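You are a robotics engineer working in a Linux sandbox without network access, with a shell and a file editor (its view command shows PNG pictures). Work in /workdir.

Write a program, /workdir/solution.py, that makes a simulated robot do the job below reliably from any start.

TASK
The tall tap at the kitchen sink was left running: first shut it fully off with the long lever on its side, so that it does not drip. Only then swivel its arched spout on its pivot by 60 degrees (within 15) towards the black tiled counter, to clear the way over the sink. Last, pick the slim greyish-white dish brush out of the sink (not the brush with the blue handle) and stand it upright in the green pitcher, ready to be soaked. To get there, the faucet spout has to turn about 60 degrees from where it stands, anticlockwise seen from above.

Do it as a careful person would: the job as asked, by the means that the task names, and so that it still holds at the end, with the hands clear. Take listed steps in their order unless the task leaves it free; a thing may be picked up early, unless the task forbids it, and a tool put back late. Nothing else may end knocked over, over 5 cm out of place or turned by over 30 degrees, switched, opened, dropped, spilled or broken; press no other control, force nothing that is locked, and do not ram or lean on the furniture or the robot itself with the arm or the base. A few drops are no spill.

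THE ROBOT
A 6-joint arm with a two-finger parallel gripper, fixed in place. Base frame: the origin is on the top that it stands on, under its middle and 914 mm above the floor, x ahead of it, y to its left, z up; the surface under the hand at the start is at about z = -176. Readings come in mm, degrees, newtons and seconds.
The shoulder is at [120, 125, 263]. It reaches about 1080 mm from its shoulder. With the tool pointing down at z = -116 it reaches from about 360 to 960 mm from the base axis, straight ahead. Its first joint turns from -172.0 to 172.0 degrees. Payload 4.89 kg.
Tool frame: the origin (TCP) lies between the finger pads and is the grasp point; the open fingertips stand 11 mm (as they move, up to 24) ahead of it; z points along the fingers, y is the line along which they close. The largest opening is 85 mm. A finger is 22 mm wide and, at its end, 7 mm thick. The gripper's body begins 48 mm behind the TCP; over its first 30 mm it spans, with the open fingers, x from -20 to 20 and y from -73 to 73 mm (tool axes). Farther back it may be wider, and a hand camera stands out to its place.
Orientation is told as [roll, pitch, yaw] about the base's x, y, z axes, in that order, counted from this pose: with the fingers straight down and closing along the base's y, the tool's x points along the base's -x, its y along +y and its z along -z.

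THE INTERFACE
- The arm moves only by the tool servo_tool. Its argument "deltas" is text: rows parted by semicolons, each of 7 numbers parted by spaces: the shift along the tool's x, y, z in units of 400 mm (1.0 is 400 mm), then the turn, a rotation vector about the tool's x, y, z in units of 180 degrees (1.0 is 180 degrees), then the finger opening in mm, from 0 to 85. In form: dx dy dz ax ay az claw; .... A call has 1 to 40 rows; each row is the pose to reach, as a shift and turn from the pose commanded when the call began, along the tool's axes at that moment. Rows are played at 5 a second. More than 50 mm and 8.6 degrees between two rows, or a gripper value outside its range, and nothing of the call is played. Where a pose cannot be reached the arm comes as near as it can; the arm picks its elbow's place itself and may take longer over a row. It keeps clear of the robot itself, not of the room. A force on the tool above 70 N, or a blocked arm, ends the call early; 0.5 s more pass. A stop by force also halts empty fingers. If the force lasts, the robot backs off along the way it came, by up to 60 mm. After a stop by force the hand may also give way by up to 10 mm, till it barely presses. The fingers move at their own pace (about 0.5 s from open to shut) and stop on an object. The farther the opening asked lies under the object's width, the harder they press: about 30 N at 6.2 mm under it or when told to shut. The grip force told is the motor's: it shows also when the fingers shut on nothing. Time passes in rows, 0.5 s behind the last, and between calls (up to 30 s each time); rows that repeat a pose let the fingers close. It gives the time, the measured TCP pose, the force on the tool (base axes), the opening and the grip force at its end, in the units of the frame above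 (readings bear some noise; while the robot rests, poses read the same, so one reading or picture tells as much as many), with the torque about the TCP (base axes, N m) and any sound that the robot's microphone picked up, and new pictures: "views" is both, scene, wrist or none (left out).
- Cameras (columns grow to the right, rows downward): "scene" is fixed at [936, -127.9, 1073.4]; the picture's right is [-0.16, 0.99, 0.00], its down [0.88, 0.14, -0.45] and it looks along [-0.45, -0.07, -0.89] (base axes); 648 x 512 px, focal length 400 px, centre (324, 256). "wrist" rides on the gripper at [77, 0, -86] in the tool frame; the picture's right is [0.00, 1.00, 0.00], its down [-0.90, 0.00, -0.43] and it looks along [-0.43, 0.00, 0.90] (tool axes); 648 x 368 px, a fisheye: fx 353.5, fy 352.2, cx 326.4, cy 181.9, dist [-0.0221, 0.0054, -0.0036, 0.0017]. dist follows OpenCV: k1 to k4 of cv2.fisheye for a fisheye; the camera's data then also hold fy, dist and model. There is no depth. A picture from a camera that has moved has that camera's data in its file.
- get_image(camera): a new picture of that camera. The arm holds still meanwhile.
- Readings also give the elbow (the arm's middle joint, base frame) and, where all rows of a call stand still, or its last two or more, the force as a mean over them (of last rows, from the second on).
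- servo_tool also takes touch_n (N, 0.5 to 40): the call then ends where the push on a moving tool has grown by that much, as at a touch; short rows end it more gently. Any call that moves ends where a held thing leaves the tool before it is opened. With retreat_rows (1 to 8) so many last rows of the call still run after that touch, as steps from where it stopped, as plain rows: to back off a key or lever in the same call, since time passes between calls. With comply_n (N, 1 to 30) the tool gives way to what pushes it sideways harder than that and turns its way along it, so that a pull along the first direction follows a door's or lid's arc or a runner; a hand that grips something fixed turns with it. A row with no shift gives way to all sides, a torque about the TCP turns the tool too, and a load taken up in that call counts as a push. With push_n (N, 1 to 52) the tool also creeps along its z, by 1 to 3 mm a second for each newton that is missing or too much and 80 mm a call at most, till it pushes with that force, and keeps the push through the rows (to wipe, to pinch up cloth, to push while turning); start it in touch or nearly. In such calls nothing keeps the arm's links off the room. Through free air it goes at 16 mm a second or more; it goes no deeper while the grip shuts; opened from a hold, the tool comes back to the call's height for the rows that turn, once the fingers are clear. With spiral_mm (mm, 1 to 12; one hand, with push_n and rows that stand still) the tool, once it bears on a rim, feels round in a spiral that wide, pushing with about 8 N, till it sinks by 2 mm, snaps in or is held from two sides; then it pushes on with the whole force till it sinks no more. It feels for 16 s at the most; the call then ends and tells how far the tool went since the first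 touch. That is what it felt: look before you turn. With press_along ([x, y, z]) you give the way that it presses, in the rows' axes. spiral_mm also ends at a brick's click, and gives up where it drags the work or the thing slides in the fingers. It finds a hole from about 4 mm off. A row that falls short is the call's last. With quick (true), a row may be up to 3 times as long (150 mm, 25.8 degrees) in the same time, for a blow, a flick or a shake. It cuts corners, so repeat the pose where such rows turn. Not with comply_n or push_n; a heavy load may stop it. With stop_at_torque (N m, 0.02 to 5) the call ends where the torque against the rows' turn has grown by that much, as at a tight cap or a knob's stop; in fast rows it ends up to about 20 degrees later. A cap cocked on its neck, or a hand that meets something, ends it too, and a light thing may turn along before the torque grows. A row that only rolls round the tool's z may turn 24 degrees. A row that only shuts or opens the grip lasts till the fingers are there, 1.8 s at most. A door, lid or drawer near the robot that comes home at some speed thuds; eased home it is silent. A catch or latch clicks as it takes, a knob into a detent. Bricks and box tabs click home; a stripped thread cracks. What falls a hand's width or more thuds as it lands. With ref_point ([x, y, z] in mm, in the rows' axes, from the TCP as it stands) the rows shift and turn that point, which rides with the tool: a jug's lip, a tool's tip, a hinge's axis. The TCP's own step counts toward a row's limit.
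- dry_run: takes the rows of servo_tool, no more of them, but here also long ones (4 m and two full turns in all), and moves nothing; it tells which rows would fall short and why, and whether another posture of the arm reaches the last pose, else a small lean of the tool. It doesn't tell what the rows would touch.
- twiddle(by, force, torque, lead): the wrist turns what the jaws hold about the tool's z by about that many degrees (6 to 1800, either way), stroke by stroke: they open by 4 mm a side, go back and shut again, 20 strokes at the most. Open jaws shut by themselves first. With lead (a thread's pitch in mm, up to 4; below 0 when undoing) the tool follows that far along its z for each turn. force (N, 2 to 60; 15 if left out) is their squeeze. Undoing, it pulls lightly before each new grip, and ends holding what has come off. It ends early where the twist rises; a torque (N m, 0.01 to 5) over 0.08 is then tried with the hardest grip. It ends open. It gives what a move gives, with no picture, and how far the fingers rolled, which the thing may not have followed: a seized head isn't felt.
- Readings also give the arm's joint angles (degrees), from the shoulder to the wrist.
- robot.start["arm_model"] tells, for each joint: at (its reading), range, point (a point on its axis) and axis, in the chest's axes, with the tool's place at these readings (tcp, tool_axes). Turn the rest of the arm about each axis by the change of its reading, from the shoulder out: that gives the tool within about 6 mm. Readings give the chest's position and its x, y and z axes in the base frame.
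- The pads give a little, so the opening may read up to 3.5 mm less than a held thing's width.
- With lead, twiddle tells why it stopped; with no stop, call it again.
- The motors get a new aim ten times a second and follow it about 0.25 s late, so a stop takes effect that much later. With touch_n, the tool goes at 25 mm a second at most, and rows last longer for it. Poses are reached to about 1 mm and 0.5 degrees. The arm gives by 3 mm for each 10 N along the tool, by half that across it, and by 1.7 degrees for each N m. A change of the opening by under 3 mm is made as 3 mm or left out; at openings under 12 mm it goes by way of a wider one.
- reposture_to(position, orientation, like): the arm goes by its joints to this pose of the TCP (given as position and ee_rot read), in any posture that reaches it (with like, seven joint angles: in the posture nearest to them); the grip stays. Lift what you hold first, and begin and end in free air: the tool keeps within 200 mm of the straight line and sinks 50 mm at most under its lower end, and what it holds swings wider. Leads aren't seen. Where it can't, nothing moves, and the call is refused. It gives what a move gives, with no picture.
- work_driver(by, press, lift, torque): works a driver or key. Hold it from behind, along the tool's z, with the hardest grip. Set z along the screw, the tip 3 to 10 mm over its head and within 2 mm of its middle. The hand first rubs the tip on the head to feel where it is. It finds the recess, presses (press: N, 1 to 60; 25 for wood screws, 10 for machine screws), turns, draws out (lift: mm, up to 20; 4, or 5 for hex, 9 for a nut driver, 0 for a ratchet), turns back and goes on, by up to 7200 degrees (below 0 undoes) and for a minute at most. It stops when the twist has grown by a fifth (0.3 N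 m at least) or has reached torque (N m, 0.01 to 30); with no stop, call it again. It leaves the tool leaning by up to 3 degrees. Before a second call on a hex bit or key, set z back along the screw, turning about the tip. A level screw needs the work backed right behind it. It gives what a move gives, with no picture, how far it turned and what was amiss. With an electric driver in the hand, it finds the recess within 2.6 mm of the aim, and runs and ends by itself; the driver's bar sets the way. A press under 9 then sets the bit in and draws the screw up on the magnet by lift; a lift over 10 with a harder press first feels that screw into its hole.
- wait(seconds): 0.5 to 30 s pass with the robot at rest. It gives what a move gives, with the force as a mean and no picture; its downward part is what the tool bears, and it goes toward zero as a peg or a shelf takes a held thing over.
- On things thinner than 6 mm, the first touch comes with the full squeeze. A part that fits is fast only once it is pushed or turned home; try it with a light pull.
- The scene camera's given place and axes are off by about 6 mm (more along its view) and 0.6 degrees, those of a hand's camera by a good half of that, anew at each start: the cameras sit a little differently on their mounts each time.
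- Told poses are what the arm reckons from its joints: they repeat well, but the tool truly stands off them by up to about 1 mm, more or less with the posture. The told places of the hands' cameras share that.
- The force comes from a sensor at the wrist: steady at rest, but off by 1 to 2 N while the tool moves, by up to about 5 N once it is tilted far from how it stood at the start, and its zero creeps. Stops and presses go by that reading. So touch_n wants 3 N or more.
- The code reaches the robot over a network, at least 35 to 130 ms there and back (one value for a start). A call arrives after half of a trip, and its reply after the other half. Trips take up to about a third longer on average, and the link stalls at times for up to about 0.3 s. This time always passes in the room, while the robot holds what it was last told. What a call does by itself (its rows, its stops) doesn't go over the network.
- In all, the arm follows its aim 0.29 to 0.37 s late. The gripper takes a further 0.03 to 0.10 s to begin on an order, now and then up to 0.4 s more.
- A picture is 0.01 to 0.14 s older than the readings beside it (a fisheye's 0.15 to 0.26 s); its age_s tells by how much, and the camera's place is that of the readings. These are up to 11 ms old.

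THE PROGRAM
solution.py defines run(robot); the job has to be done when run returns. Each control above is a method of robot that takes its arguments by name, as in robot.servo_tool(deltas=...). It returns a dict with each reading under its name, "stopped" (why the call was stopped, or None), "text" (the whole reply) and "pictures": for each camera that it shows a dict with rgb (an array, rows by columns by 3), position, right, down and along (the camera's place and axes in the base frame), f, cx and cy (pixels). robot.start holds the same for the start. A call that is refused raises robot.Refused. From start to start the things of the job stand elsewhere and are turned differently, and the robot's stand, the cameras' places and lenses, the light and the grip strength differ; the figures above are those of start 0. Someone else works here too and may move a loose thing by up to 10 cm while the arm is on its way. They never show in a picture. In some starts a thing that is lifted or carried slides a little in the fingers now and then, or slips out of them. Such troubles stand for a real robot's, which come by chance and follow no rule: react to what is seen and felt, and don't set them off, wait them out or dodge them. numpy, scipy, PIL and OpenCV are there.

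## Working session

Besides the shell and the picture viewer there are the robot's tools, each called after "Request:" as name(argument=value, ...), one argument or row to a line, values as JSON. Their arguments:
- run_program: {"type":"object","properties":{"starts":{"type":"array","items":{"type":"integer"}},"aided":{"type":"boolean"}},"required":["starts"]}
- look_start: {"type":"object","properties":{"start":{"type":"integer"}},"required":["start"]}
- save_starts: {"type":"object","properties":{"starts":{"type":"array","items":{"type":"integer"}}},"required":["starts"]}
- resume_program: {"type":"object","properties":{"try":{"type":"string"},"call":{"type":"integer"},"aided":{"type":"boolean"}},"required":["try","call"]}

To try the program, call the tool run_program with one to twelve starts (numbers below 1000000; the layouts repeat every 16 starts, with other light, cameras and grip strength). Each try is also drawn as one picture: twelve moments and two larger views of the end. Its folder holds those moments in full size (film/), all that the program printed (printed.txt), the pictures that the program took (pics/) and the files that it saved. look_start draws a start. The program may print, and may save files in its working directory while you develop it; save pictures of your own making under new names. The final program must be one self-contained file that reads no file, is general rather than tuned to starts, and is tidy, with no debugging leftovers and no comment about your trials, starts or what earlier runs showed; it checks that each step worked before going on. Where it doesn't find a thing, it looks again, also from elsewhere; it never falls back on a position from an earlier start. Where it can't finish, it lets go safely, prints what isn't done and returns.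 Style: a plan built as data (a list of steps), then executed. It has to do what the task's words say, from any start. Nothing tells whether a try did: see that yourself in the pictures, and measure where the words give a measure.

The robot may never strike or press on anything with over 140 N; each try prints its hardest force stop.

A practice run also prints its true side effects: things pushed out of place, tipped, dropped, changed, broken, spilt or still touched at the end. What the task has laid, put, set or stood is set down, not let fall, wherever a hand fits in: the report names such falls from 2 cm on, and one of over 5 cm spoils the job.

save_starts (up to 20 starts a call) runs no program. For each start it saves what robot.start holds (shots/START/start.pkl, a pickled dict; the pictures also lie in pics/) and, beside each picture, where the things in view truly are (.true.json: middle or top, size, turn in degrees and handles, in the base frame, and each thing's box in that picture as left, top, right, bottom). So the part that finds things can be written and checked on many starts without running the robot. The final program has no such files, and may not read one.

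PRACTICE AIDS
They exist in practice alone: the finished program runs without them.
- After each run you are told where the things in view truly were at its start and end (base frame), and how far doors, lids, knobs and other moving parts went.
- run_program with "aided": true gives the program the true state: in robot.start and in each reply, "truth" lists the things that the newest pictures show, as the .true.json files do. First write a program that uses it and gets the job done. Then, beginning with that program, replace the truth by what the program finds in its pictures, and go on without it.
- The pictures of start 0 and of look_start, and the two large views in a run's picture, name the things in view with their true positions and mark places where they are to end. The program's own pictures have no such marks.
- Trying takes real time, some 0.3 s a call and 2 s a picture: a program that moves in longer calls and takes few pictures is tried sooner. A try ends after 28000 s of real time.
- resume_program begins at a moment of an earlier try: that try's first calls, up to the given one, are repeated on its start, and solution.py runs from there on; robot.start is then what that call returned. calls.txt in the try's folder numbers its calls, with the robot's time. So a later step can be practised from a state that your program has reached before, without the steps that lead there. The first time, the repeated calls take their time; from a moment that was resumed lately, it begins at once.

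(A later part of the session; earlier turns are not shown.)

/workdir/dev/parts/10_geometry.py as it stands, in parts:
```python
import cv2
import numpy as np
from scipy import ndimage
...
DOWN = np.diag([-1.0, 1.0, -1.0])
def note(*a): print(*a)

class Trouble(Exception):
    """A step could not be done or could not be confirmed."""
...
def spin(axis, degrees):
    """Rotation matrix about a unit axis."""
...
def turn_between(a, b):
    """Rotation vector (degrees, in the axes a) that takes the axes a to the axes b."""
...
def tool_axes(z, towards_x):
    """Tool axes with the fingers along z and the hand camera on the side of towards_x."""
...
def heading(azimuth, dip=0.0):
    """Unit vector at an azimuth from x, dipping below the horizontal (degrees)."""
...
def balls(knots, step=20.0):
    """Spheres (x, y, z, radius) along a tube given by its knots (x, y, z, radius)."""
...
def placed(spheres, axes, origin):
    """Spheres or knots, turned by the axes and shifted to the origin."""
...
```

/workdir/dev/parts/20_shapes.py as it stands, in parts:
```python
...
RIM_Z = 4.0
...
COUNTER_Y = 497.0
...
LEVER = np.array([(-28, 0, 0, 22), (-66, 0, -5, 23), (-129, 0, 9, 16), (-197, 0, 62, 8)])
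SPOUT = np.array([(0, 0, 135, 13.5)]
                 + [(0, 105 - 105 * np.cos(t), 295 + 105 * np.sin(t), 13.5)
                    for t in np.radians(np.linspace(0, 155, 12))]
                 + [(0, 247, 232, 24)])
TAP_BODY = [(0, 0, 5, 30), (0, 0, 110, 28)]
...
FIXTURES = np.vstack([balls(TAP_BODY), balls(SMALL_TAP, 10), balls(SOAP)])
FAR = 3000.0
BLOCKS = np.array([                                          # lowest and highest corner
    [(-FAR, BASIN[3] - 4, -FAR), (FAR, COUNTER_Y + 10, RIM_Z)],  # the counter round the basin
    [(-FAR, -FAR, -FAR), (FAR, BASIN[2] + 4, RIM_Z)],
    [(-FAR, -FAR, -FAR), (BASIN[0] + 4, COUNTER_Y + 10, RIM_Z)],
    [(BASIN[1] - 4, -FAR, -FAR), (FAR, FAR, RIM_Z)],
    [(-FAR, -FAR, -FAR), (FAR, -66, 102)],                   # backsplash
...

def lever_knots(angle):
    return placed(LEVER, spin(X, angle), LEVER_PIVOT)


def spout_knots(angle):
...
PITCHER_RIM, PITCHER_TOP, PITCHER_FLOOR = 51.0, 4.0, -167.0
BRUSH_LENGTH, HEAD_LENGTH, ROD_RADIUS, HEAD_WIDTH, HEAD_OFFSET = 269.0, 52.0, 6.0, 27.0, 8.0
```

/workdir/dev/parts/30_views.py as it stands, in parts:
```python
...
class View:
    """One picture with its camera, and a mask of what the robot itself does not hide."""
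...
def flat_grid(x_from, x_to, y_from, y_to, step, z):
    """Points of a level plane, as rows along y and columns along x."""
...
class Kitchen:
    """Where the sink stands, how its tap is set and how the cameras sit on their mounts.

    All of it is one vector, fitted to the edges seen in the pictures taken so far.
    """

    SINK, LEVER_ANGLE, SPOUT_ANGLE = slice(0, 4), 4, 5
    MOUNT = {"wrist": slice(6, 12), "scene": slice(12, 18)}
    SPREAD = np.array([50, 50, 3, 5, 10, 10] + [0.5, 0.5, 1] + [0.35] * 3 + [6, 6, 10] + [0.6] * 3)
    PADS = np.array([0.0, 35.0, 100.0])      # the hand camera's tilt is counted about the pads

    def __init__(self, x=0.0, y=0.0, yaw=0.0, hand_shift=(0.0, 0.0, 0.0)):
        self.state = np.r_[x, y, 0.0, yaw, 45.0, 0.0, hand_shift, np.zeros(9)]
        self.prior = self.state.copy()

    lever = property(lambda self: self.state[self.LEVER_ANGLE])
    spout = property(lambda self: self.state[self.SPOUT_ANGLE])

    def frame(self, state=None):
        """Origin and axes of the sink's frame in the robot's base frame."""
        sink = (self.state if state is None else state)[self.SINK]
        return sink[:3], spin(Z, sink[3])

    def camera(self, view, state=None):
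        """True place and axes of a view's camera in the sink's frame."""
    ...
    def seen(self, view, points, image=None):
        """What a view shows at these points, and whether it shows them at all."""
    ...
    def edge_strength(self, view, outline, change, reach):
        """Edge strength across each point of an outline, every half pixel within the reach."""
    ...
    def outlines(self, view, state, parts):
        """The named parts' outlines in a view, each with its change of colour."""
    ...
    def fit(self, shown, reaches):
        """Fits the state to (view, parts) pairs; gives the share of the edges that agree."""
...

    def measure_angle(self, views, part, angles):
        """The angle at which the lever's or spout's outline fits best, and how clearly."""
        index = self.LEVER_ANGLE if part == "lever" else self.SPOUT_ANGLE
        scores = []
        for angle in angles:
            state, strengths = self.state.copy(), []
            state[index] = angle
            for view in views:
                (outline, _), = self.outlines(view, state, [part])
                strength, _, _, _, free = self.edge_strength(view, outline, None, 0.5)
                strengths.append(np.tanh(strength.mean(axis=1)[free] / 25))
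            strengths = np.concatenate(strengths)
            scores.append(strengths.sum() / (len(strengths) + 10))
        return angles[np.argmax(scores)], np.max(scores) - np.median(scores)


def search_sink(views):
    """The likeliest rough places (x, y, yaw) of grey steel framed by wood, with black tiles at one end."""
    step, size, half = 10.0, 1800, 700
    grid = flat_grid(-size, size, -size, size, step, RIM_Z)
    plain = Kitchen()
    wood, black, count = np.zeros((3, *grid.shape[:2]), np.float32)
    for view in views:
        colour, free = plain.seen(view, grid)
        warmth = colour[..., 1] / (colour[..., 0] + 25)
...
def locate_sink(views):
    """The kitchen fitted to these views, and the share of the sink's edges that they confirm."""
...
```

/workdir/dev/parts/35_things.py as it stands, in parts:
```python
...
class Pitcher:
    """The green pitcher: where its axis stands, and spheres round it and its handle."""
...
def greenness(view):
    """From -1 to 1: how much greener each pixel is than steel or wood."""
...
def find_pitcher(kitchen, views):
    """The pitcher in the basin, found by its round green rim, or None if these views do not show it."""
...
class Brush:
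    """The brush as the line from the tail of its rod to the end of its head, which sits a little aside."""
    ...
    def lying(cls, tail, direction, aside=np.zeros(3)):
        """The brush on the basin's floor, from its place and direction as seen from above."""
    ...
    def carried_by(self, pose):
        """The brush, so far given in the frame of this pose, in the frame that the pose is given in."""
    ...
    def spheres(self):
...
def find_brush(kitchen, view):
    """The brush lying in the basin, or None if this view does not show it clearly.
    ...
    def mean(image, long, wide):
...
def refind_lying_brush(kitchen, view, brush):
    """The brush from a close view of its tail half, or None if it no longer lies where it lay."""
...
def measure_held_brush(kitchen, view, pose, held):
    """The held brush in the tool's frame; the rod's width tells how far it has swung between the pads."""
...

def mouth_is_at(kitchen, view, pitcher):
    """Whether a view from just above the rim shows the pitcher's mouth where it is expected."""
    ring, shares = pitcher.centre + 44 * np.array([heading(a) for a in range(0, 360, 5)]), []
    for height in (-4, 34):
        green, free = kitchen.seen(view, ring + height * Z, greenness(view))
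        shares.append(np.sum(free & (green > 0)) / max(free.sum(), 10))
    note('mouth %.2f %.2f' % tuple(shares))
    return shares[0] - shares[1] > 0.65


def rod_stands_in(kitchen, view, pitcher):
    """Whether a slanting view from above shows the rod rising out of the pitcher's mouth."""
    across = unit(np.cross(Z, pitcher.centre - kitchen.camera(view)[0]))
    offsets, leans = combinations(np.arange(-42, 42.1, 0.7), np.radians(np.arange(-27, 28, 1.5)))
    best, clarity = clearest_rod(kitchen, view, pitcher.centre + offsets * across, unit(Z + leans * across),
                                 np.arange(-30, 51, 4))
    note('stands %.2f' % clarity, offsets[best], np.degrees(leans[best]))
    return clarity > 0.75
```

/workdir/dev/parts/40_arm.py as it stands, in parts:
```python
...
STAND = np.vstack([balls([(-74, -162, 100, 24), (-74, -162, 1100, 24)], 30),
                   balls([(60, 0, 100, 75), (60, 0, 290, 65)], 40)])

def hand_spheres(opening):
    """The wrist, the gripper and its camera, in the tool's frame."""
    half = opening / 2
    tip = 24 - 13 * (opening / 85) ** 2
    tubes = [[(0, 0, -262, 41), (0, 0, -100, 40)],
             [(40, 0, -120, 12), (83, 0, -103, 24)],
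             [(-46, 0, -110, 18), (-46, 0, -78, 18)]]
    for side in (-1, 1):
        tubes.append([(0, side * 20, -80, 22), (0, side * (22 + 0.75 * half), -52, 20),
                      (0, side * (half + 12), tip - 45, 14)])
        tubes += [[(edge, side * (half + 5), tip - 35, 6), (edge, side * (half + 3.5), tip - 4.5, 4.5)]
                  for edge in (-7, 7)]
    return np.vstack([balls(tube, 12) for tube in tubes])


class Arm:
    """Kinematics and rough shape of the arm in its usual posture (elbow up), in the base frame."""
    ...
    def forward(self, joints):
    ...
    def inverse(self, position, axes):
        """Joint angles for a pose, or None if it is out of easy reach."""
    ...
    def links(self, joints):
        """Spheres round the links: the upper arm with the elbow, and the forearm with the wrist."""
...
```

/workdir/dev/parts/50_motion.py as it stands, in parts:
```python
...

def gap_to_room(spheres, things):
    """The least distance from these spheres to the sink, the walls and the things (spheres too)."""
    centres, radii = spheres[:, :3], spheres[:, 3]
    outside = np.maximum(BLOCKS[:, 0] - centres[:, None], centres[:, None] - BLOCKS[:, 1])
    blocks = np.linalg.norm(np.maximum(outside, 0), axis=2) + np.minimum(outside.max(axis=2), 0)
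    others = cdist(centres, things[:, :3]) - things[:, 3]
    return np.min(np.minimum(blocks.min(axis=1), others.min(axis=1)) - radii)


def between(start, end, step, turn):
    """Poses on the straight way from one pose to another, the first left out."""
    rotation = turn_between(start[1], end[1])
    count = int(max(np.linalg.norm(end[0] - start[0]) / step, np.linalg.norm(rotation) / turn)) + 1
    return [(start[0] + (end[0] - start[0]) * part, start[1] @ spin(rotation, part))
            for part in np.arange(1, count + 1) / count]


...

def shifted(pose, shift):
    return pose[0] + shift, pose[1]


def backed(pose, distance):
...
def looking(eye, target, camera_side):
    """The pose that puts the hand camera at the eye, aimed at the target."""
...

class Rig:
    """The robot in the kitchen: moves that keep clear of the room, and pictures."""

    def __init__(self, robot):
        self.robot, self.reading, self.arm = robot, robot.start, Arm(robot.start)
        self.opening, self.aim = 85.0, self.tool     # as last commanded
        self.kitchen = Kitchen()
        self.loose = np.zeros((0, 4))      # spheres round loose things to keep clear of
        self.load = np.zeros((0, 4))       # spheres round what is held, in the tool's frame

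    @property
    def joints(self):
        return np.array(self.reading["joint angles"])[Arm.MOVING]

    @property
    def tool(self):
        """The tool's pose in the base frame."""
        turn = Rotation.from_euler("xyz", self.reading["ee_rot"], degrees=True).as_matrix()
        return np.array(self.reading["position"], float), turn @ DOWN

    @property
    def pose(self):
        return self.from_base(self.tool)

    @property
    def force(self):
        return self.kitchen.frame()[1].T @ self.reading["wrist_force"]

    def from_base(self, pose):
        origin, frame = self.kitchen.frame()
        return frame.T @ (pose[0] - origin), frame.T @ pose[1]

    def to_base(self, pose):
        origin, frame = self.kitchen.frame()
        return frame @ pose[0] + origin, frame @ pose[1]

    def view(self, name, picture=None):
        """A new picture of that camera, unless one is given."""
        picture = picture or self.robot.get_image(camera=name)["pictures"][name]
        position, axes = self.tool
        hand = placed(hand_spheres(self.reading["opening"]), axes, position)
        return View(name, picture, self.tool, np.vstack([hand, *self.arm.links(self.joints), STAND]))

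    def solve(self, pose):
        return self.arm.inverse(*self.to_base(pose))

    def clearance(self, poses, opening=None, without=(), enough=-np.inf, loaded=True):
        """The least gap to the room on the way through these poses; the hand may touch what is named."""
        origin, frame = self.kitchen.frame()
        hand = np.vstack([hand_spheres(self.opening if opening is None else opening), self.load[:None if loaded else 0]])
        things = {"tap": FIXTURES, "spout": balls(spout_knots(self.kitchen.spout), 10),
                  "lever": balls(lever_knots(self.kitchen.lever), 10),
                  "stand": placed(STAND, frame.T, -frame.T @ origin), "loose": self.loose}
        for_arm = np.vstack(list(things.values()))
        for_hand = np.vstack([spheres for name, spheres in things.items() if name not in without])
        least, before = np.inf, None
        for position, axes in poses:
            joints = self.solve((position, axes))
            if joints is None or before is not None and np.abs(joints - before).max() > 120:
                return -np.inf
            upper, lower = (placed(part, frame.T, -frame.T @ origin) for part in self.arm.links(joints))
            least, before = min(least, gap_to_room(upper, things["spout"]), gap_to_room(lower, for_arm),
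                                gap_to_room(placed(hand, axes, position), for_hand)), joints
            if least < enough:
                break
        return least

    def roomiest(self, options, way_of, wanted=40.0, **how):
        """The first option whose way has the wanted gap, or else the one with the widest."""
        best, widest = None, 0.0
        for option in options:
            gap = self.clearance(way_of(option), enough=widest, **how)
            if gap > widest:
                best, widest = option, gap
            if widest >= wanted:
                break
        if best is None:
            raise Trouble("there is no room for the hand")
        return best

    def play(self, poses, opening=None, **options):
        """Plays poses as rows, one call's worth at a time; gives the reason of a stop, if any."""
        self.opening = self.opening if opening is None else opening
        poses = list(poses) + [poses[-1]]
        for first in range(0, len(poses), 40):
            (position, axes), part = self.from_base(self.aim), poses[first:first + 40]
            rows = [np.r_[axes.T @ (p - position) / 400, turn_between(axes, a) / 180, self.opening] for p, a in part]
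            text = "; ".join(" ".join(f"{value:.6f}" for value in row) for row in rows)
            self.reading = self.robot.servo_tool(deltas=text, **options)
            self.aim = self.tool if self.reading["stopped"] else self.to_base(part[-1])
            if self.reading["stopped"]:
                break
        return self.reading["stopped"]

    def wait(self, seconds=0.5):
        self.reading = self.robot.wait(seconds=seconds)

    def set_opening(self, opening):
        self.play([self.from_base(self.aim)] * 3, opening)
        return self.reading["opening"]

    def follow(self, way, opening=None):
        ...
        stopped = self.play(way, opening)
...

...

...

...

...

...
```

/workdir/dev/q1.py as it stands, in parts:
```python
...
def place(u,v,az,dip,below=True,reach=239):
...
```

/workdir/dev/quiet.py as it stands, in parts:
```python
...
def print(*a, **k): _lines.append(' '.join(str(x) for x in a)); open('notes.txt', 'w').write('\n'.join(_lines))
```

View /workdir/pics/m.png

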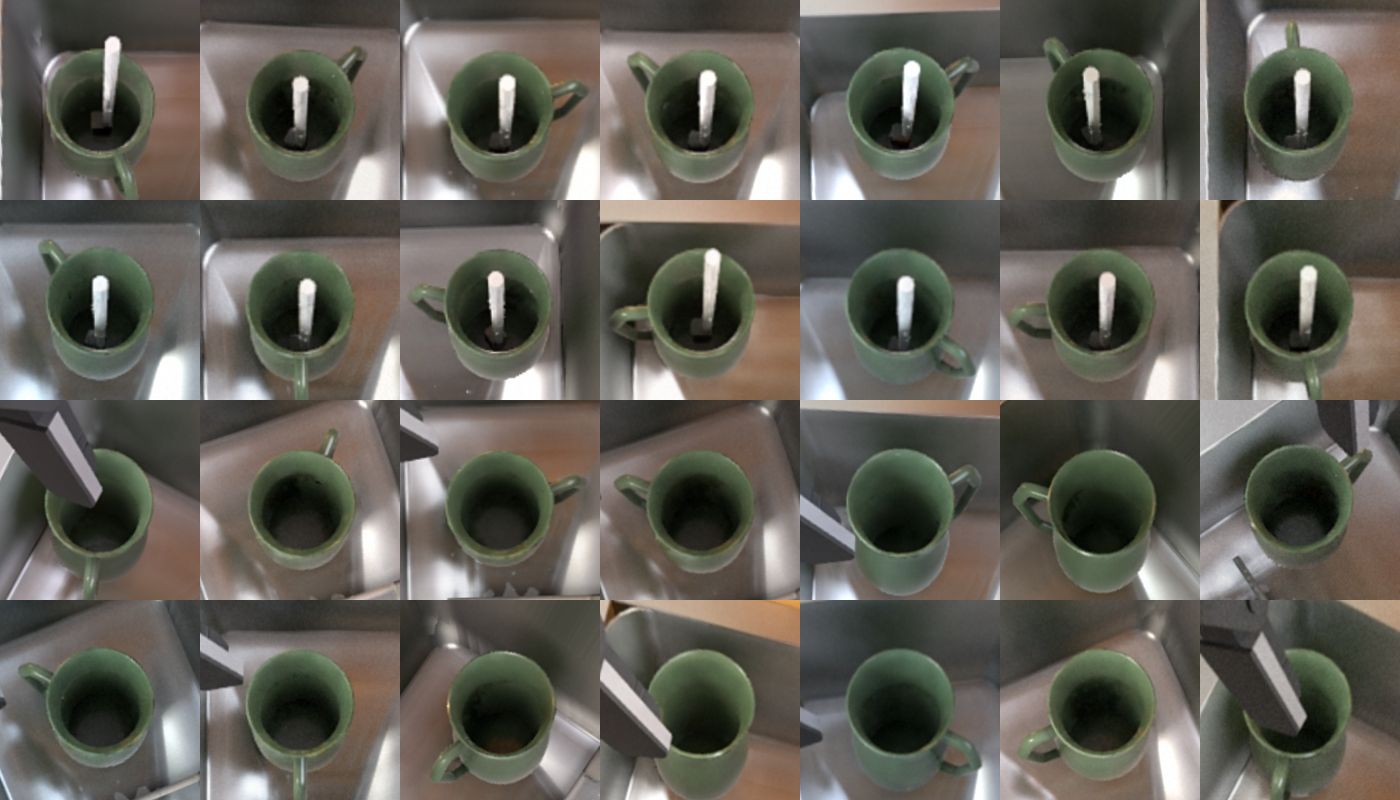

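```bash
cd /workdir/dev; python - <<'E'
p='parts/35_things.py';s=open(p).read()
a=s.index('def mouth_is_at(');
s=s[:a]+'''def mouth_is_at(kitchen, view, pitcher):
    """Whether a view from just above the rim shows the pitcher's mouth where it is expected."""
    ring = [pitcher.centre + 44 * heading(a) - depth * Z for a in range(0, 360, 5) for depth in (3, 12)]
    green, free = kitchen.seen(view, np.array(ring), greenness(view))
    note('mouth %.2f' % (np.sum(free & (green > -0.9)) / max(free.sum(), 10)), free.sum())
    return np.sum(free & (green > -0.9)) > 0.7 * max(free.sum(), 10)


def rod_stands_in(kitchen, view, pitcher):
    """Whether a view from above shows the white rod within the pitcher's dark mouth."""
    disc = flat_grid(-PITCHER_RIM, PITCHER_RIM, -PITCHER_RIM, PITCHER_RIM, 1.0, PITCHER_TOP).reshape(-1, 3)
    radius = np.hypot(*disc[:, :2].T)
    colour, free = kitchen.seen(view, pitcher.centre + disc)
    rim = np.median(colour[(radius > PITCHER_RIM - 7) & (radius < PITCHER_RIM - 2), 0])
    white = free & (colour[:, 0] > 1.3 * rim) & (colour[:, 2] < 0.15 * colour[:, 0])
    note('stands %.3f' % white[radius < PITCHER_RIM - 9].mean())
    return white[radius < PITCHER_RIM - 9].mean() > 0.015


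'''
open(p,'w').write(s)

p='parts/50_motion.py';s=open(p).read()
a=s.index('def gap_to_room');b=s.index('def between')
s=s[:a]+'''def gaps_to_blocks(spheres, blocks):
    outside = np.maximum(blocks[:, 0] - spheres[:, None, :3], spheres[:, None, :3] - blocks[:, 1])
    distance = np.linalg.norm(np.maximum(outside, 0), axis=2) + np.minimum(outside.max(axis=2), 0)
    return np.min(distance - spheres[:, 3:], axis=0)


def gap_between(spheres, others):
    return np.min(cdist(spheres[:, :3], others[:, :3]) - spheres[:, 3:] - others[:, 3], initial=FAR)


'''+s[b:]
a=s.index('class Rig:')
s=s[:a]+'''class Rig:
    """The robot in the kitchen: what is known of the room, moves that keep clear of it, and pictures."""

    def __init__(self, robot):
        self.robot, self.reading, self.arm = robot, robot.start, Arm(robot.start)
        self.opening, self.aim = 85.0, self.tool     # as last commanded
        self.first_views = [self.view(name, picture) for name, picture in robot.start["pictures"].items()]
        self.kitchen, self.agreement = Kitchen(), 0.0
        self.spout_start = self.pitcher = None
        self.brush = None                            # as it lies in the basin
        self.held = None                             # the brush in the tool's frame
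        self.standing = False                        # whether the brush was seen standing in the pitcher

    @property
    def joints(self):
        return np.array(self.reading["joint angles"])[Arm.MOVING]

    @property
    def tool(self):
        """The tool's pose in the base frame."""
        turn = Rotation.from_euler("xyz", self.reading["ee_rot"], degrees=True).as_matrix()
        return np.array(self.reading["position"], float), turn @ DOWN

    @property
    def pose(self):
        return self.from_base(self.tool)

    def from_base(self, pose):
        origin, frame = self.kitchen.frame()
        return frame.T @ (pose[0] - origin), frame.T @ pose[1]

    def to_base(self, pose):
        origin, frame = self.kitchen.frame()
        return frame @ pose[0] + origin, frame @ pose[1]

    def solve(self, pose):
        return self.arm.inverse(*self.to_base(pose))

    def view(self, name, picture, held=None):
        position, axes = self.tool
        hand = placed(hand_spheres(self.reading["opening"], held), axes, position)
        return View(name, picture, self.tool, np.vstack([hand, *self.arm.links(self.joints), STAND]))

    def look(self, name="wrist"):
        """A new picture, taken once the arm has come to rest."""
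        self.wait()
        return self.view(name, self.robot.get_image(camera=name)["pictures"][name], self.held)

    def gaps(self, poses, opening=None, touching=None, loaded=True, over_basin=False):
        """Pose by pose, the gap to each part of the room; the hand may meet the part that it is touching."""
        origin, frame = self.kitchen.frame()
        hand = hand_spheres(self.opening if opening is None else opening, self.held if loaded else None)
        blocks = np.vstack([BLOCKS, BASIN_LID]) if over_basin else BLOCKS
        things = {"fixtures": FIXTURES, "spout": balls(spout_knots(self.kitchen.spout), 10),
                  "lever": balls(lever_knots(self.kitchen.lever), 10),
                  "stand": placed(STAND, frame.T, -frame.T @ origin),
                  "pitcher": self.pitcher.spheres if self.pitcher else np.zeros((0, 4))}
        before = None
        for position, axes in poses:
            joints = self.solve((position, axes))
            if joints is None or before is not None and np.abs(joints - before).max() > 120:
                yield np.array([-np.inf])
                return
            upper, lower = (placed(part, frame.T, -frame.T @ origin) for part in self.arm.links(joints))
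            limb, before = np.vstack([lower, placed(hand, axes, position)]), joints
            yield np.r_[gaps_to_blocks(limb, blocks), gap_between(upper, things["spout"]),
                        [gap_between(lower if name == touching else limb, thing) for name, thing in things.items()]]

    def clearance(self, poses, needed=0.0, give_up=-np.inf, **how):
        """By how much the gaps on the way through these poses exceed the needed ones, at the least."""
        least = np.inf
        for gaps in self.gaps(poses, **how):
            least = min(least, np.min(gaps - needed))
            if least <= give_up:
                break
        return least

    def roomiest(self, options, way_of, wanted, least=3.0, **how):
        """The first option whose way has the wanted gap, or else the one with the widest; None if none has room."""
        best, widest = None, least
        for option in options:
            gap = self.clearance(way_of(option), give_up=widest, **how)
            if gap > widest:
                best, widest = option, gap
            if widest >= wanted:
                break
        note('roomiest %.0f' % widest, best if isinstance(best, tuple) and np.isscalar(best[0]) else '')
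        return best

    def play(self, poses, opening=None, **options):
        """Plays poses as rows, one call's worth at a time; gives the reason of a stop, if any."""
        self.opening = self.opening if opening is None else opening
        poses = [*poses, poses[-1]]
        for first in range(0, len(poses), 40):
            (position, axes), part = self.from_base(self.aim), poses[first:first + 40]
            rows = [np.r_[axes.T @ (p - position) / 400, turn_between(axes, a) / 180, self.opening] for p, a in part]
            text = "; ".join(" ".join(f"{value:.6f}" for value in row) for row in rows)
            self.reading = self.robot.servo_tool(deltas=text, **options)
            if self.reading["stopped"] or np.linalg.norm(self.pose[0] - part[-1][0]) > 20:
                self.aim = self.tool
                return self.reading["stopped"] or "it fell short"
            self.aim = self.to_base(part[-1])
        return None

    def wait(self):
        self.reading = self.robot.wait(seconds=0.5)

    def set_opening(self, opening):
        """Moves the fingers alone, and gives the opening at which they come to rest."""
        self.play([self.from_base(self.aim)] * 3, opening)
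        return self.reading["opening"]

    def follow(self, way, opening=None):
        """Plays a way through free air, and checks that the hand got to its end."""
        stopped = self.play(way, opening)
        if not stopped and np.linalg.norm(self.pose[0] - way[-1][0]) > 1.5:
            self.wait()
            self.aim = self.tool
            if np.linalg.norm(self.pose[0] - way[-1][0]) > 1.5:
                stopped = self.play(way[-1:])
        if stopped or np.linalg.norm(self.pose[0] - way[-1][0]) > 6:
            raise Trouble(f"the hand did not get where it was sent ({stopped or 'it fell short'})")

    def move(self, *goals, step=25.0):
        """Moves through free air along straight lines."""
        self.follow(through([self.pose, *goals], step)[1:])

    def feel(self, *goals, step, force):
        """Moves along straight lines until the tool is pushed with that force; tells whether it was."""
        return bool(self.play(through([self.pose, *goals], step)[1:], touch_n=force))

    def rise(self):
        """Lifts the hand and what it holds straight out of the basin."""
        position, axes = self.pose
        hand = placed(hand_spheres(self.opening, self.held), axes, position)
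        missing = RIM_Z + 35 - np.min(hand[:, 2] - hand[:, 3])
        if missing > 15:
            self.move(shifted(self.pose, missing * Z), step=20.0)

    def swing(self, start, end, step=34.0):
        """Poses on the way on which all joints turn evenly, the first left out."""
        first, last = self.solve(start), self.solve(end)
        if first is None or last is None:
            return between(start, end, step)

        def at(part):
            return self.from_base(self.arm.forward(first + (last - first) * part))

        parts = np.linspace(0, 1, 9)
        rough = [at(part) for part in parts]
        rows = np.cumsum([0] + [span(a, b) for a, b in zip(rough, rough[1:])]) / step
        marks = np.linspace(0, rows[-1], int(rows[-1]) + 2)[1:-1]
        return [at(part) for part in np.interp(marks, rows, parts)] + [end]

    def travel(self, goal, opening=None):
        """Goes to a pose by a way that keeps well clear of everything, or at least as clear as its ends are."""
        self.rise()
        start, how = self.pose, dict(opening=opening, over_basin=True)
        needed = 35.0
        for end in (start, goal):
            gaps = next(self.gaps([end], **how))
            needed = np.minimum(needed, gaps) if np.isfinite(gaps[0]) else needed
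        shifts = (120 * Y, 120 * Z, 90 * (X + Y), 150 * (Y + Z), 250 * Z)
        leaving, arriving = ([[]] + [[shifted(end, shift)] for shift in shifts] for end in (start, goal))
        routes = [[start, *stops, goal] for stops in sorted((a + b for a in leaving for b in arriving), key=len)]
        ways = ([pose for a, b in zip(route, route[1:]) for pose in self.swing(a, b)] for route in routes)
        way = self.roomiest(ways, lambda poses: poses, wanted=-0.5, least=-25.0, needed=needed, **how)
        if way is None or self.clearance(way, np.minimum(needed, 8.0), **how) < -4:
            raise Trouble("there is no clear way for the arm")
        self.follow(way, opening)


'''
a=s.index('def between');b=s.index('def shifted')
s=s[:a]+'''def span(start, end):
    """How far two poses lie apart in mm, with a degree counted as 5 mm."""
    return max(np.linalg.norm(end[0] - start[0]), 5 * np.linalg.norm(turn_between(start[1], end[1])))


def between(start, end, step):
    """Poses on the straight way from one pose to another, the first left out."""
    rotation, count = turn_between(start[1], end[1]), int(span(start, end) / step) + 1
    return [(start[0] + (end[0] - start[0]) * part, start[1] @ spin(rotation, part))
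            for part in np.arange(1, count + 1) / count]


def through(stops, step):
    """Poses on the straight ways from stop to stop."""
    return [stops[0]] + [pose for a, b in zip(stops, stops[1:]) for pose in between(a, b, step)]


'''+s[b:]
open(p,'w').write(s)

p='parts/40_arm.py';s=open(p).read()
s=s.replace('''def hand_spheres(opening):
    """The wrist, the gripper and its camera, in the tool's frame."""''','''def hand_spheres(opening, held=None):
    """The wrist, the gripper, its camera and the brush that it may hold, in the tool's frame."""''')
s=s.replace("    return np.vstack([balls(tube, 12) for tube in tubes])","    return np.vstack([balls(tube, 12) for tube in tubes] + ([held.spheres] if held else []))")
open(p,'w').write(s)
p='parts/20_shapes.py';s=open(p).read()
s=s.replace('''])


def lever_knots''','''])
BASIN_LID = np.array([[(-FAR, -FAR, -FAR), (FAR, COUNTER_Y, RIM_Z)]])    # covers whatever is in the basin


def lever_knots''')
open(p,'w').write(s)
p='parts/10_geometry.py';s=open(p).read()
s=s.replace("import cv2\n","from collections import namedtuple\n\nimport cv2\n")
open(p,'w').write(s)
E
cat > parts/60_tap.py <<'E'
# ---------------------------------------------------------------- steps at the tap

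OVER_SINK = [looking((-170, 330, 620), (-20, 170, 0), -X), looking((-60, 400, 640), (0, 190, 0), -Y)]
BESIDE_LEVER = [looking((-130, 260, 400), (-90, 60, 100), X), looking((-160, 290, 370), (-110, 50, 100), X)]
OVER_SPOUT = [looking((-50, 330, 560), (-80, 90, 220), -Y), looking((60, 300, 540), (-70, 80, 240), -Y)]
SPOUT_TURN, SPOUT_TOLERANCE = 58.0, 10.0     # stays just short of the pivot's stop
LEVER_TOLERANCE, LEVER_OVERRUN = 2.5, 8.0    # the overrun presses the lever home against its stop


def find_sink(rig):
    views = list(rig.first_views)
    kitchen, agreement = locate_sink(views)
    for _ in range(3):
        if agreement > 0.5:
            break
        position, axes = rig.pose
        rig.move((position + 30 * Z, axes @ spin(Z, -np.copysign(50, rig.joints[5]))))
        views = [rig.look("wrist"), rig.look("scene")]
        kitchen, agreement = locate_sink(views)
    note('first %.2f' % agreement, kitchen.state)
    if agreement <= 0.5:
        raise Trouble("the sink is not seen")

    rig.kitchen = kitchen
    for overview, close_up in zip(OVER_SINK, BESIDE_LEVER):
        rig.travel(overview, 85)
        views += [rig.look("wrist"), rig.look("scene")]
        rig.kitchen, _ = locate_sink(views)
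        rig.travel(close_up)
        shown = [(view, ["sink", "spout"]) for view in views] + [(rig.look(), ["sink", "spout", "lever"])]
        rig.agreement, rig.spout_start = rig.kitchen.fit(shown, (6, 4, 3, 2)), rig.kitchen.spout
        note('fit %.2f' % rig.agreement, rig.kitchen.state)
        if sink_is_found(rig):
            break


def sink_is_found(rig):
    return rig.agreement > 0.6


def read_angle(rig, part, lookouts, angles):
    """Measures the lever's or the spout's angle from the first of these poses that shows it clearly."""
    for lookout in lookouts:
        rig.travel(lookout, 85)
        angle, clarity = rig.kitchen.measure_angle(rig.look(), part, angles)
        note(part, angle, '%.2f' % clarity)
        if clarity > 0.12:
            rig.kitchen.state[Kitchen.ANGLE[part]] = angle
            return angle
    raise Trouble(f"the {part} is not seen")


def lever_grip(angle, fingers):
    """The pose that pinches the lever near its end, with the hand camera towards the tap."""
    _, _, knee, tip = lever_knots(angle)[:, :3]
    return knee + 0.62 * (tip - knee), tool_axes(fingers, knee - tip)


def lever_exit(grip):
    """The stops on the way from a grip on the lever out past the small tap."""
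    return [backed(grip, 60), shifted(backed(grip, 150), 35 * X)]


def shut_tap(rig):
    start = rig.kitchen.lever

    def way(fingers):
        first, last = lever_grip(start, fingers), lever_grip(0, fingers)
        return [backed(pose, 8) for pose in through([*lever_exit(first)[::-1], first, last, *lever_exit(last)], 25)]

    options = [heading(azimuth, dip) for azimuth in (-78, -80, -76, -82, -74) for dip in (34, 31, 37)]
    fingers = rig.roomiest(options, way, wanted=30, opening=44, touching="lever")
    if fingers is None:
        raise Trouble("there is no room for the hand at the lever")
    near, ready = lever_exit(lever_grip(start, fingers))
    rig.travel(ready, 44)
    rig.move(near)
    try:
        if rig.feel(lever_grip(start, fingers), step=8, force=8):
            raise Trouble("the fingers met something on their way round the lever")
        if rig.set_opening(0) < 12:
            raise Trouble("the lever is not between the fingers")
        # The hand does not turn with the lever, which therefore rolls outwards along the pads.
        angles = np.linspace(start, -LEVER_OVERRUN, int(abs(start + LEVER_OVERRUN) / 2.5) + 2)[1:]
        rig.play([backed(lever_grip(angle, fingers), 0.14 * (start - max(angle, 0))) for angle in angles])
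        rig.wait()
    finally:
        rig.set_opening(44)
        rig.move(*lever_exit(rig.pose))


def tap_is_shut(rig):
    return read_angle(rig, "lever", BESIDE_LEVER, np.arange(-10, 55, 0.5)) < LEVER_TOLERANCE


def spout_grip(angle, place, lean):
    """The pose that pinches the spout's arch, so many degrees of arc past its top."""
    outward = spin(X, -place) @ Z
    along, swivel = np.cross(outward, X), spin(Z, angle)
    return swivel @ (ARCH_CENTRE + (ARCH_RADIUS + 5) * outward), swivel @ spin(along, lean) @ tool_axes(-outward, along)


def swivel_spout(rig):
    start, goal = rig.kitchen.spout, rig.spout_start + SPOUT_TURN

    def way(option, step=15.0):
        arc = [spout_grip(angle, *option) for angle in np.linspace(start, goal, int(abs(goal - start) / step) + 2)]
        return [backed(arc[0], 80), *arc, backed(arc[-1], 40), backed(arc[-1], 80)]

    options = [(place, lean) for lean in (0, 15, -15, 25, -25) for place in (30, 40, 20)]
    option = rig.roomiest(options, way, wanted=40, opening=50, touching="spout")
    if option is None:
        raise Trouble("there is no room for the hand at the spout")
    ready, grip, *arc, _, _ = way(option, step=2.5)
    rig.travel(ready, 50)
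    try:
        if rig.feel(grip, step=10, force=8):
            raise Trouble("the fingers met something on their way round the spout")
        if rig.set_opening(0) < 15:
            raise Trouble("the spout is not between the fingers")
        stopped = rig.play(arc)
        if stopped:
            raise Trouble(f"the spout did not follow ({stopped})")
        rig.kitchen.state[Kitchen.ANGLE["spout"]] = goal
    finally:
        rig.set_opening(50)
        rig.move(backed(rig.pose, 80))


def spout_is_turned(rig):
    return abs(read_angle(rig, "spout", OVER_SPOUT, np.arange(-20, 80, 0.5)) - rig.spout_start - 60) < SPOUT_TOLERANCE


E
cat > parts/70_brush.py <<'E'
# ---------------------------------------------------------------- steps with the brush

OVER_BASIN = [looking(eye, target, -Y) for eye, target in (
    ((60, 270, 520), (20, 255, -100)), ((170, 260, 420), (160, 260, -170)),
    ((-70, 300, 500), (-110, 260, -170)), ((40, 360, 480), (60, 250, -170)))]
BRUSH_OPENING, HOVER = 32.0, 225.0
# A grip is its distance from the tail, the fingers' tilt towards the head and their lean to the side.
# With a tilt past 90 degrees, the hand is turned round so that its camera is on the tail's side.
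STANDING_GRIPS = [(distance, tilt, 0) for tilt in (15, 10, 5) for distance in (45, 60)]
SHIFTING_GRIPS = [(distance, turn + tilt, lean) for lean in (0, 12, -12) for tilt in (0, 15, -15, 28, -28)
                  for distance in (180, 150, 205, 115, 80, 45, 20) for turn in (0, 180)]
LAYING_PLACES = [((35, 300), 180), ((-90, 330), -115), ((290, 300), 180), ((200, 330), -110), ((-170, 330), -80)]


def gripped(distance, tilt):
    """The brush in the tool's frame when the fingertips have taken it off the floor."""
    direction = heading(0, -tilt)
    return Brush((19.3 + 11 * abs(np.tan(np.radians(tilt)))) * Z - distance * direction, direction, np.zeros(3))


def holding(held, tip, direction, fingers):
    """The pose that brings the held brush's tip to that place, with the brush and the fingers pointing as given."""
    axes = tool_axes(direction, fingers) @ tool_axes(held.direction, Z).T
    return tip - axes @ held.tip, axes


def brush_grip(brush, distance, tilt, lean):
    return holding(gripped(distance, tilt), brush.at(BRUSH_LENGTH), brush.direction, spin(brush.direction, lean) @ -Z)


def column(pose):
    """Poses from the hovering height straight down to this one."""
    return through([shifted(pose, HOVER * Z), pose], 45)[::-1]


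def still_held(rig):
    """Whether the fingers are still shut on something as thick as the rod; forgets the brush if not."""
    if not 7 < rig.reading["opening"] < 17:
        rig.held = None
    return rig.held is not None


def find_things(rig):
    if still_held(rig):
        lay_down(rig)
    rig.rise()
    rig.brush, rig.standing, views = None, False, []
    for lookout in OVER_BASIN:
        rig.travel(lookout, 85)
        views.append(rig.look())
        rig.brush = rig.brush or find_brush(rig.kitchen, views[-1])
        rig.pitcher = find_pitcher(rig.kitchen, views[-2:])
        rig.standing = bool(rig.pitcher and not rig.brush and rod_stands_in(rig.kitchen, views[-1], rig.pitcher))
        if len(views) > 1 and things_are_found(rig):
            break


def things_are_found(rig):
    return bool(rig.pitcher and (rig.brush or rig.standing))


def touch_floor(rig, pose):
    """Lowers the hand to a pose at the basin's floor, and leaves it just short of touching."""
    early = rig.feel(shifted(pose, 10 * Z), step=5, force=5)
    touched = early or rig.feel(shifted(pose, -8 * Z), step=1.5, force=4)
    note('floor', early, touched, rig.pose[0] - pose[0])
    rig.move(shifted(rig.pose, 2.5 * Z) if touched else pose)
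    return not early


def take(rig, distance, tilt, lean):
    """Takes the lying brush with that grip and lifts it out of the basin."""
    rig.travel(shifted(brush_grip(rig.brush, distance, tilt, lean), HOVER * Z), BRUSH_OPENING)
    for height in (80, 0):
        if distance < 100 and abs(tilt) < 90:
            rig.brush = refind_lying_brush(rig.kitchen, rig.look(), rig.brush)
        if rig.brush is None:
            raise Trouble("the brush no longer lies where it was seen")
        grip = brush_grip(rig.brush, distance, tilt, lean)
        if rig.feel(shifted(grip, 80 * Z), step=5, force=5) or not height and not touch_floor(rig, grip):
            raise Trouble("the hand met something on its way to the brush")
    rig.held = gripped(distance, tilt)
    rig.held.aside = rig.brush.aside @ rig.pose[1]
    rig.set_opening(0)
    if not still_held(rig):
        rig.set_opening(BRUSH_OPENING)
        raise Trouble("the brush is not between the fingers")
    rig.move(shifted(rig.pose, 30 * Z), step=8)
    rig.rise()


def lay_down(rig):
    """Lays the held brush on a free part of the basin's floor and lets go."""
    places = [Brush.lying(np.r_[tail, 0], heading(azimuth)) for tail, azimuth in LAYING_PLACES]
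    pose = rig.roomiest([holding(rig.held, place.tip, place.direction, -Z) for place in places], column, wanted=20)
    if pose is None:
        raise Trouble("there is no room to lay the brush down")
    rig.travel(shifted(pose, HOVER * Z))
    touch_floor(rig, pose)
    rig.held = None
    rig.set_opening(BRUSH_OPENING)
    rig.rise()


def pick_up_brush(rig):
    def choose(grips):
        return rig.roomiest(grips, lambda grip: column(brush_grip(rig.brush, *grip)), wanted=10, opening=BRUSH_OPENING)

    grip = choose(STANDING_GRIPS)
    if grip:
        return take(rig, *grip)
    grip = choose(SHIFTING_GRIPS)
    if grip is None:
        raise Trouble("there is no room for the hand at the brush")
    take(rig, *grip)
    lay_down(rig)
    raise Trouble("the brush had to be shifted to make room for the hand at its tail")


def brush_is_held(rig):
    """Checks the grip by the opening and by a picture, which also tells how the brush now hangs."""
    if not still_held(rig):
        return False
    held = measure_held_brush(rig.kitchen, rig.look(), rig.pose, rig.held)
    rig.held = held or rig.held
    return still_held(rig) and held is not None


def refind_pitcher(rig):
    """Looks at the pitcher once more, past the side of the held brush."""
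    for back, height, aside in ((280, 300, -20), (280, 300, 20), (190, 400, -24), (190, 400, 24), (370, 340, -20)):
        eye = np.array([rig.pitcher.centre[0] - back, 290, height])
        lookout = looking(eye, eye + spin(Z, aside) @ (rig.pitcher.centre + 70 * Z - eye), -X)
        if rig.clearance([lookout], over_basin=True) > 20:
            rig.travel(lookout)
            pitcher = find_pitcher(rig.kitchen, [rig.look()])
            if pitcher:
                return pitcher
    raise Trouble("the pitcher is not seen")


def way_into_pitcher(rig):
    """Poses with the brush's head over the pitcher, within its mouth and on its floor."""
    def way(option):
        azimuth, slant = option
        ahead, centre = heading(azimuth), rig.pitcher.centre
        tips = (centre + 55 * Z, centre - 50 * Z, centre + PITCHER_FLOOR * Z - 1.6 * slant * ahead)
        return [holding(rig.held, tip, heading(azimuth, 90 + slant), ahead) for tip in tips]

    options = [(azimuth, slant) for slant in (8, 12, 16) for azimuth in (-15, 0, -30, 15, -45, 30, -60, 45, -75)]
    option = rig.roomiest(options, lambda option: through(way(option), 40)[::-1], wanted=25, loaded=False)
    if option is None:
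        raise Trouble("there is no room for the hand over the pitcher")
    return way(option)


def lower_brush(rig):
    if not still_held(rig):
        raise Trouble("the brush has slipped out of the fingers")
    rig.pitcher = refind_pitcher(rig)
    rig.travel(way_into_pitcher(rig)[0])
    if not brush_is_held(rig):
        raise Trouble("the brush is not seen between the fingers")
    over, within, seated = way_into_pitcher(rig)
    rig.travel(over)
    if not rig.feel(within, shifted(seated, 12 * Z), step=5, force=4):
        rig.feel(shifted(seated, -12 * Z), step=1.5, force=3)


def brush_is_seated(rig):
    """Whether the head was felt to land on the pitcher's floor, which lies higher than the basin's."""
    if not (rig.reading["stopped"] and still_held(rig)):
        return False
    offset = rig.held.carried_by(rig.pose).tip - rig.pitcher.centre - PITCHER_FLOOR * Z
    note('seated', offset)
    if np.hypot(*offset[:2]) > 40 or not -6 < offset[2] < 45:
        return False
    # An early landing is right if the rod has slid down between the pads, and wrong if the pitcher has moved.
    return mouth_is_at(rig.kitchen, rig.look(), rig.pitcher) or offset[2] < 6


def let_go(rig):
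    rig.held = None
    rig.set_opening(45)
    rig.move(backed(rig.pose, 70), step=10)
    rig.move(shifted(rig.pose, 150 * Z))


def brush_stands(rig):
    for offset in ((-130, 0, 380), (-200, 60, 360)):
        rig.travel(looking(rig.pitcher.centre + offset, rig.pitcher.centre, -Y), 85)
        view = rig.look()
        pitcher = find_pitcher(rig.kitchen, [view])
        if pitcher and rod_stands_in(rig.kitchen, view, pitcher):
            return True
    return False


E
cat > parts/80_plan.py <<'E'
# ---------------------------------------------------------------- the plan

# A step is tried until its check passes. When its tries are used up, the plan goes back to the
# step named by back_to, if there is one. A step whose skip_if holds is not needed.
Step = namedtuple("Step", "name action check tries back_to skip_if", defaults=(1, None, lambda rig: False))
SETBACKS = 6


def make_plan():
    search = "find the brush and the pitcher"
    with_brush = dict(back_to=search, skip_if=lambda rig: rig.standing)
    return [
        Step("find the sink and its tap", find_sink, sink_is_found, tries=2),
        Step("shut the tap with its lever", shut_tap, tap_is_shut, tries=3),
        Step("swivel the spout by 60 degrees", swivel_spout, spout_is_turned, tries=3),
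        Step(search, find_things, things_are_found, tries=2),
        Step("pick up the brush", pick_up_brush, brush_is_held, **with_brush),
        Step("set the brush down in the pitcher", lower_brush, brush_is_seated, tries=3, **with_brush),
        Step("leave the brush standing in the pitcher", let_go, brush_stands, **with_brush),
    ]


def guarded(rig, function, name):
    """The function's result, or None after printing what went wrong."""
    try:
        return function(rig)
    except (Trouble, rig.robot.Refused) as trouble:
        print(f"{name}: {trouble}")
        return None


def carry_out(rig, step):
    for _ in range(step.tries):
        guarded(rig, step.action, step.name)
        if guarded(rig, step.check, step.name):
            return True
    return False


def withdraw(rig):
    """Puts down what is held and takes the hand out of the basin."""
    if still_held(rig):
        guarded(rig, lay_down, "put the brush back")
    if still_held(rig):
        rig.feel(shifted(rig.pose, -450 * Z), step=5, force=4)
        rig.held = None
        rig.set_opening(BRUSH_OPENING)
    if sink_is_found(rig):
        rig.travel(OVER_SINK[0], 85)


def run(robot):
    rig, plan = Rig(robot), make_plan()
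    names, index, setbacks = [step.name for step in plan], 0, 0
    while index < len(plan):
        step = plan[index]
        if step.skip_if(rig) or carry_out(rig, step):
            print(f"done: {step.name}")
            index += 1
        elif step.back_to and setbacks < SETBACKS:
            index, setbacks = names.index(step.back_to), setbacks + 1
        else:
            guarded(rig, withdraw, "withdraw")
            print("NOT DONE: " + "; ".join(names[index:]))
            return
E
python - <<'E'
p='/workdir/dev/parts/30_views.py';s=open(p).read()
s=s.replace('''    SINK, LEVER_ANGLE, SPOUT_ANGLE = slice(0, 4), 4, 5
''','''    SINK, ANGLE = slice(0, 4), {"lever": 4, "spout": 5}
''').replace('self.LEVER_ANGLE]','self.ANGLE["lever"]]').replace('self.SPOUT_ANGLE]','self.ANGLE["spout"]]')
a=s.index('    def measure_angle');b=s.index('def search_sink')
s=s[:a]+'''    def measure_angle(self, view, part, angles):
        """The angle at which the lever's or the spout's outline fits a view best, and how clearly."""
        scores = []
        for angle in angles:
            state = self.state.copy()
            state[self.ANGLE[part]] = angle
            (outline, _), = self.outlines(view, state, [part])
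            strength, _, _, _, free = self.edge_strength(view, outline, None, 0.5)
            scores.append(np.tanh(strength.mean(axis=1) / 25).sum() / (free.sum() + 10))
        return angles[np.argmax(scores)], np.max(scores) - np.median(scores)


'''+s[b:]
open(p,'w').write(s)
p='/workdir/dev/parts/20_shapes.py';s=open(p).read()
s=s.replace('''SPOUT = np.array([(0, 0, 135, 13.5)]
                 + [(0, 105 - 105 * np.cos(t), 295 + 105 * np.sin(t), 13.5)
                    for t in np.radians(np.linspace(0, 155, 12))]
''','''ARCH_CENTRE, ARCH_RADIUS = np.array([0.0, 105.0, 295.0]), 105.0
SPOUT = np.array([(0, 0, 135, 13.5)]
                 + [(*(ARCH_CENTRE + ARCH_RADIUS * heading(-90, -arc)), 13.5) for arc in np.linspace(0, 155, 12)]
''')
open(p,'w').write(s)
E
sh build.sh
cat > sim.py <<'E'
# kinematic dry run of the program with canned perception
from dv import *
class Kin:
    class Refused(Exception): pass
    def __init__(s,st,quiet=False):
        s.start=lib.start(st);s.arm=Arm(s.start);s.r=dict(s.start);s.t=0;s.quiet=quiet
        s.pose=np.array(s.r['position'],float),Rotation.from_euler('xyz',s.r['ee_rot'],degrees=True).as_matrix()@DOWN
    def servo_tool(s,deltas,**kw):
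        rows=np.array([[float(x) for x in r.split()] for r in deltas.split(';')]);p,R=s.pose;prev=s.pose;stopped=None
        if kw.get('touch_n')==3: rows=rows[:len(rows)//2];stopped='touch'
        for r in rows:
            cur=p+R@r[:3]*400,R@spin(r[3:6],180)
            assert np.linalg.norm(cur[0]-prev[0])<50 and np.linalg.norm(turn_between(prev[1],cur[1]))<8.6,(cur[0]-prev[0],turn_between(prev[1],cur[1]))
            prev=cur
        s.pose=cur;q=s.arm.inverse(*cur);s.t+=len(rows)/5+.5
        s.r=dict(s.r,position=cur[0],ee_rot=Rotation.from_matrix(cur[1]@DOWN).as_euler('xyz',degrees=True),opening=max(rows[-1,6],12 if cur[0][2]<250 or s.r['opening']==12 else 26),stopped=stopped,t=s.t);s.r['joint angles']=np.insert(q,2,0)
        if not s.quiet: print('   ->',len(rows),cur[0],q)
        return s.r
    def wait(s,seconds):s.t+=seconds;return s.r
    def get_image(s,camera):return s.start
def canned(st,brushes,pc,handle=200):
    fr=lib.frame(st);brushes=list(brushes)
    sol.locate_sink=lambda V:(Kitchen(fr[0],fr[1],np.degrees(fr[2])),1)
    Kitchen.fit=lambda *a:1;Kitchen.measure_angle=lambda s,v,part,a:({'lever':0,'spout':58}[part],1)
    def fb(*a):
        t,az=brushes.pop(0) if len(brushes)>1 else brushes[0];return Brush.lying(np.r_[t,0.],heading(az),8*heading(az-90))
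    sol.find_brush=fb;sol.find_pitcher=lambda *a:Pitcher(pc,[handle])
    sol.refind_lying_brush=lambda k,v,b:b;sol.measure_held_brush=lambda k,v,p,h:h;sol.mouth_is_at=sol.rod_stands_in=lambda *a:True
if __name__=='__main__':
    st=int(sys.argv[1]);canned(st,[((89,335),-90)],[float(x) for x in sys.argv[2:4]] or (259,309))
    r=Kin(st);t=time.time();sol.run(r);print(r.t,time.time()-t)
E
python sim.py 22 305 206
```

```text
first 1.00 [ 156. -636.    0.  -45.   45.    0.    0.    0.    0.    0.    0.    0.    0.    0.    0.    0.    0.    0.]
roomiest 11 
   -> 13 [ 291.6 -340.4  522.7] [-64.3  -6.3  84.7  71.1 107.5 -16.6]
roomiest 15 
   -> 32 [ 189.2 -390.7  305.4] [-93.8 -22.3 152.  174.5  85.  123.4]
fit 1.00 [ 156. -636.    0.  -45.   45.    0.    0.    0.    0.    0.    0.    0.    0.    0.    0.    0.    0.    0.]
done: find the sink and its tap
roomiest 20 
roomiest 9 
   -> 9 [ 106.5 -456.4  188.5] [-85.7  28.1 147.  224.8 120.1  82.6]
   -> 5 [  41.1 -494.2  138.2] [-97.8  40.9 143.2 237.4 110.7  74.3]
   -> 9 [  14.  -535.9  104.6] [-101.3   47.5  136.   237.6  107.9   72.1]
   -> 4 [  14.  -535.9  104.6] [-101.3   47.5  136.   237.6  107.9   72.1]
   -> 23 [  41.9 -506.5  120. ] [-97.4  44.6 140.5 238.3 111.   79.1]
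   -> 4 [  41.9 -506.5  120. ] [-97.4  44.6 140.5 238.3 111.   79.1]
   -> 8 [ 134.4 -426.9  203.9] [-79.6  23.  149.2 219.3 124.7  92. ]
roomiest 15 
   -> 9 [ 189.2 -390.7  305.4] [-93.8 -22.3 152.  174.5  85.  123.4]
lever 0 1.00
done: shut the tap with its lever
roomiest 49 (30, 15)
roomiest 23 
   -> 23 [ 311.1 -510.2  457.2] [-64.1  13.3  77.6  85.1 122.8  76.7]
   -> 10 [ 269.1 -522.9  390.3] [-68.4  12.3  89.5  98.6 123.1  71.6]
   -> 4 [ 269.1 -522.9  390.3] [-68.4  12.3  89.5  98.6 123.1  71.6]
   -> 25 [ 120.  -480.1  390.3] [-96.5 -15.4 125.5 143.   94.8 -16.8]
   -> 4 [ 120.  -480.1  390.3] [-96.5 -15.4 125.5 143.   94.8 -16.8]
   -> 5 [ 131.5 -437.8  457.2] [-95.2 -24.3 120.9 129.4  95.5 -15.8]
roomiest 19 
   -> 22 [ 320.9 -386.8  451.2] [-46.5  -1.3 108.3 104.5 150.7 -93. ]
spout 58 1.00
done: swivel the spout by 60 degrees
roomiest 112 
   -> 6 [ 405.3 -461.4  408.7] [ -55.5   11.1   87.6  100.4  117.1 -101.8]
roomiest 116 
   -> 6 [ 481.6 -548.1  309.2] [ -54.9   28.4   78.8  111.   115.3 -101. ]
done: find the brush and the pitcher
roomiest 13 (45, 15, 0)
roomiest 12 
   -> 9 [ 428.6 -489.3   74.1] [ -59.2   36.   105.9  146.1  106.3 -104.8]
   -> 31 [ 428.6 -489.3  -70.9] [ -59.2   53.6  103.9  161.7  106.3 -104.8]
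   -> 2 [ 428.6 -489.3  -70.9] [ -59.2   53.6  103.9  161.7  106.3 -104.8]
   -> 16 [ 428.6 -489.3 -140.9] [ -59.2   62.7  100.4  167.3  106.3 -104.8]
   -> 14 [ 428.6 -489.3 -158.9] [ -59.2   65.    99.2  168.5  106.3 -104.8]
floor False False [ 0. -0. -8.]
   -> 2 [ 428.6 -489.3 -150.9] [ -59.2   64.    99.7  167.9  106.3 -104.8]
   -> 4 [ 428.6 -489.3 -150.9] [ -59.2   64.    99.7  167.9  106.3 -104.8]
   -> 5 [ 428.6 -489.3 -120.9] [ -59.2   60.   101.6  165.8  106.3 -104.8]
   -> 11 [ 428.6 -489.3   69.4] [ -59.2   36.6  105.9  146.7  106.3 -104.8]
done: pick up the brush
roomiest 4 
   -> 15 [ 417.8 -543.8  247.8] [-57.2  24.7 106.1 155.3 121.7 -23.9]
roomiest 39 (-15, 8)
roomiest 1 
   -> 11 [ 515.8 -719.3  285.5] [-69.1  44.6  90.5 201.8  81.6  -3.6]
roomiest 39 (-15, 8)
roomiest 10 
   -> 2 [ 515.8 -719.3  285.5] [-69.1  44.6  90.5 201.8  81.6  -3.6]
   -> 40 [ 510.5 -710.2   94.6] [-69.2  64.6  88.  219.4  81.5  -3.6]
   -> 5 [ 509.4 -708.2   75.5] [-69.3  66.8  87.3 220.8  81.5  -3.7]
   -> 9 [ 509.4 -708.2   62.8] [-69.3  68.3  86.5 221.5  81.5  -3.7]
seated [-12.4   3.3  -0.7]
done: set the brush down in the pitcher
   -> 4 [ 509.4 -708.2   62.8] [-69.3  68.3  86.5 221.5  81.5  -3.7]
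   -> 8 [ 477.1 -652.4   90.2] [-70.4  61.6 100.3 228.5  80.4  -4.1]
   -> 8 [ 477.1 -652.4  240.2] [-70.4  42.7 105.4 214.7  80.4  -4.1]
roomiest 23 
   -> 19 [ 473.7 -616.5  275.2] [ -60.1   30.    89.3  144.   109.9 -105.2]
done: leave the brush standing in the pitcher
113.7 0.5525693893432617
```

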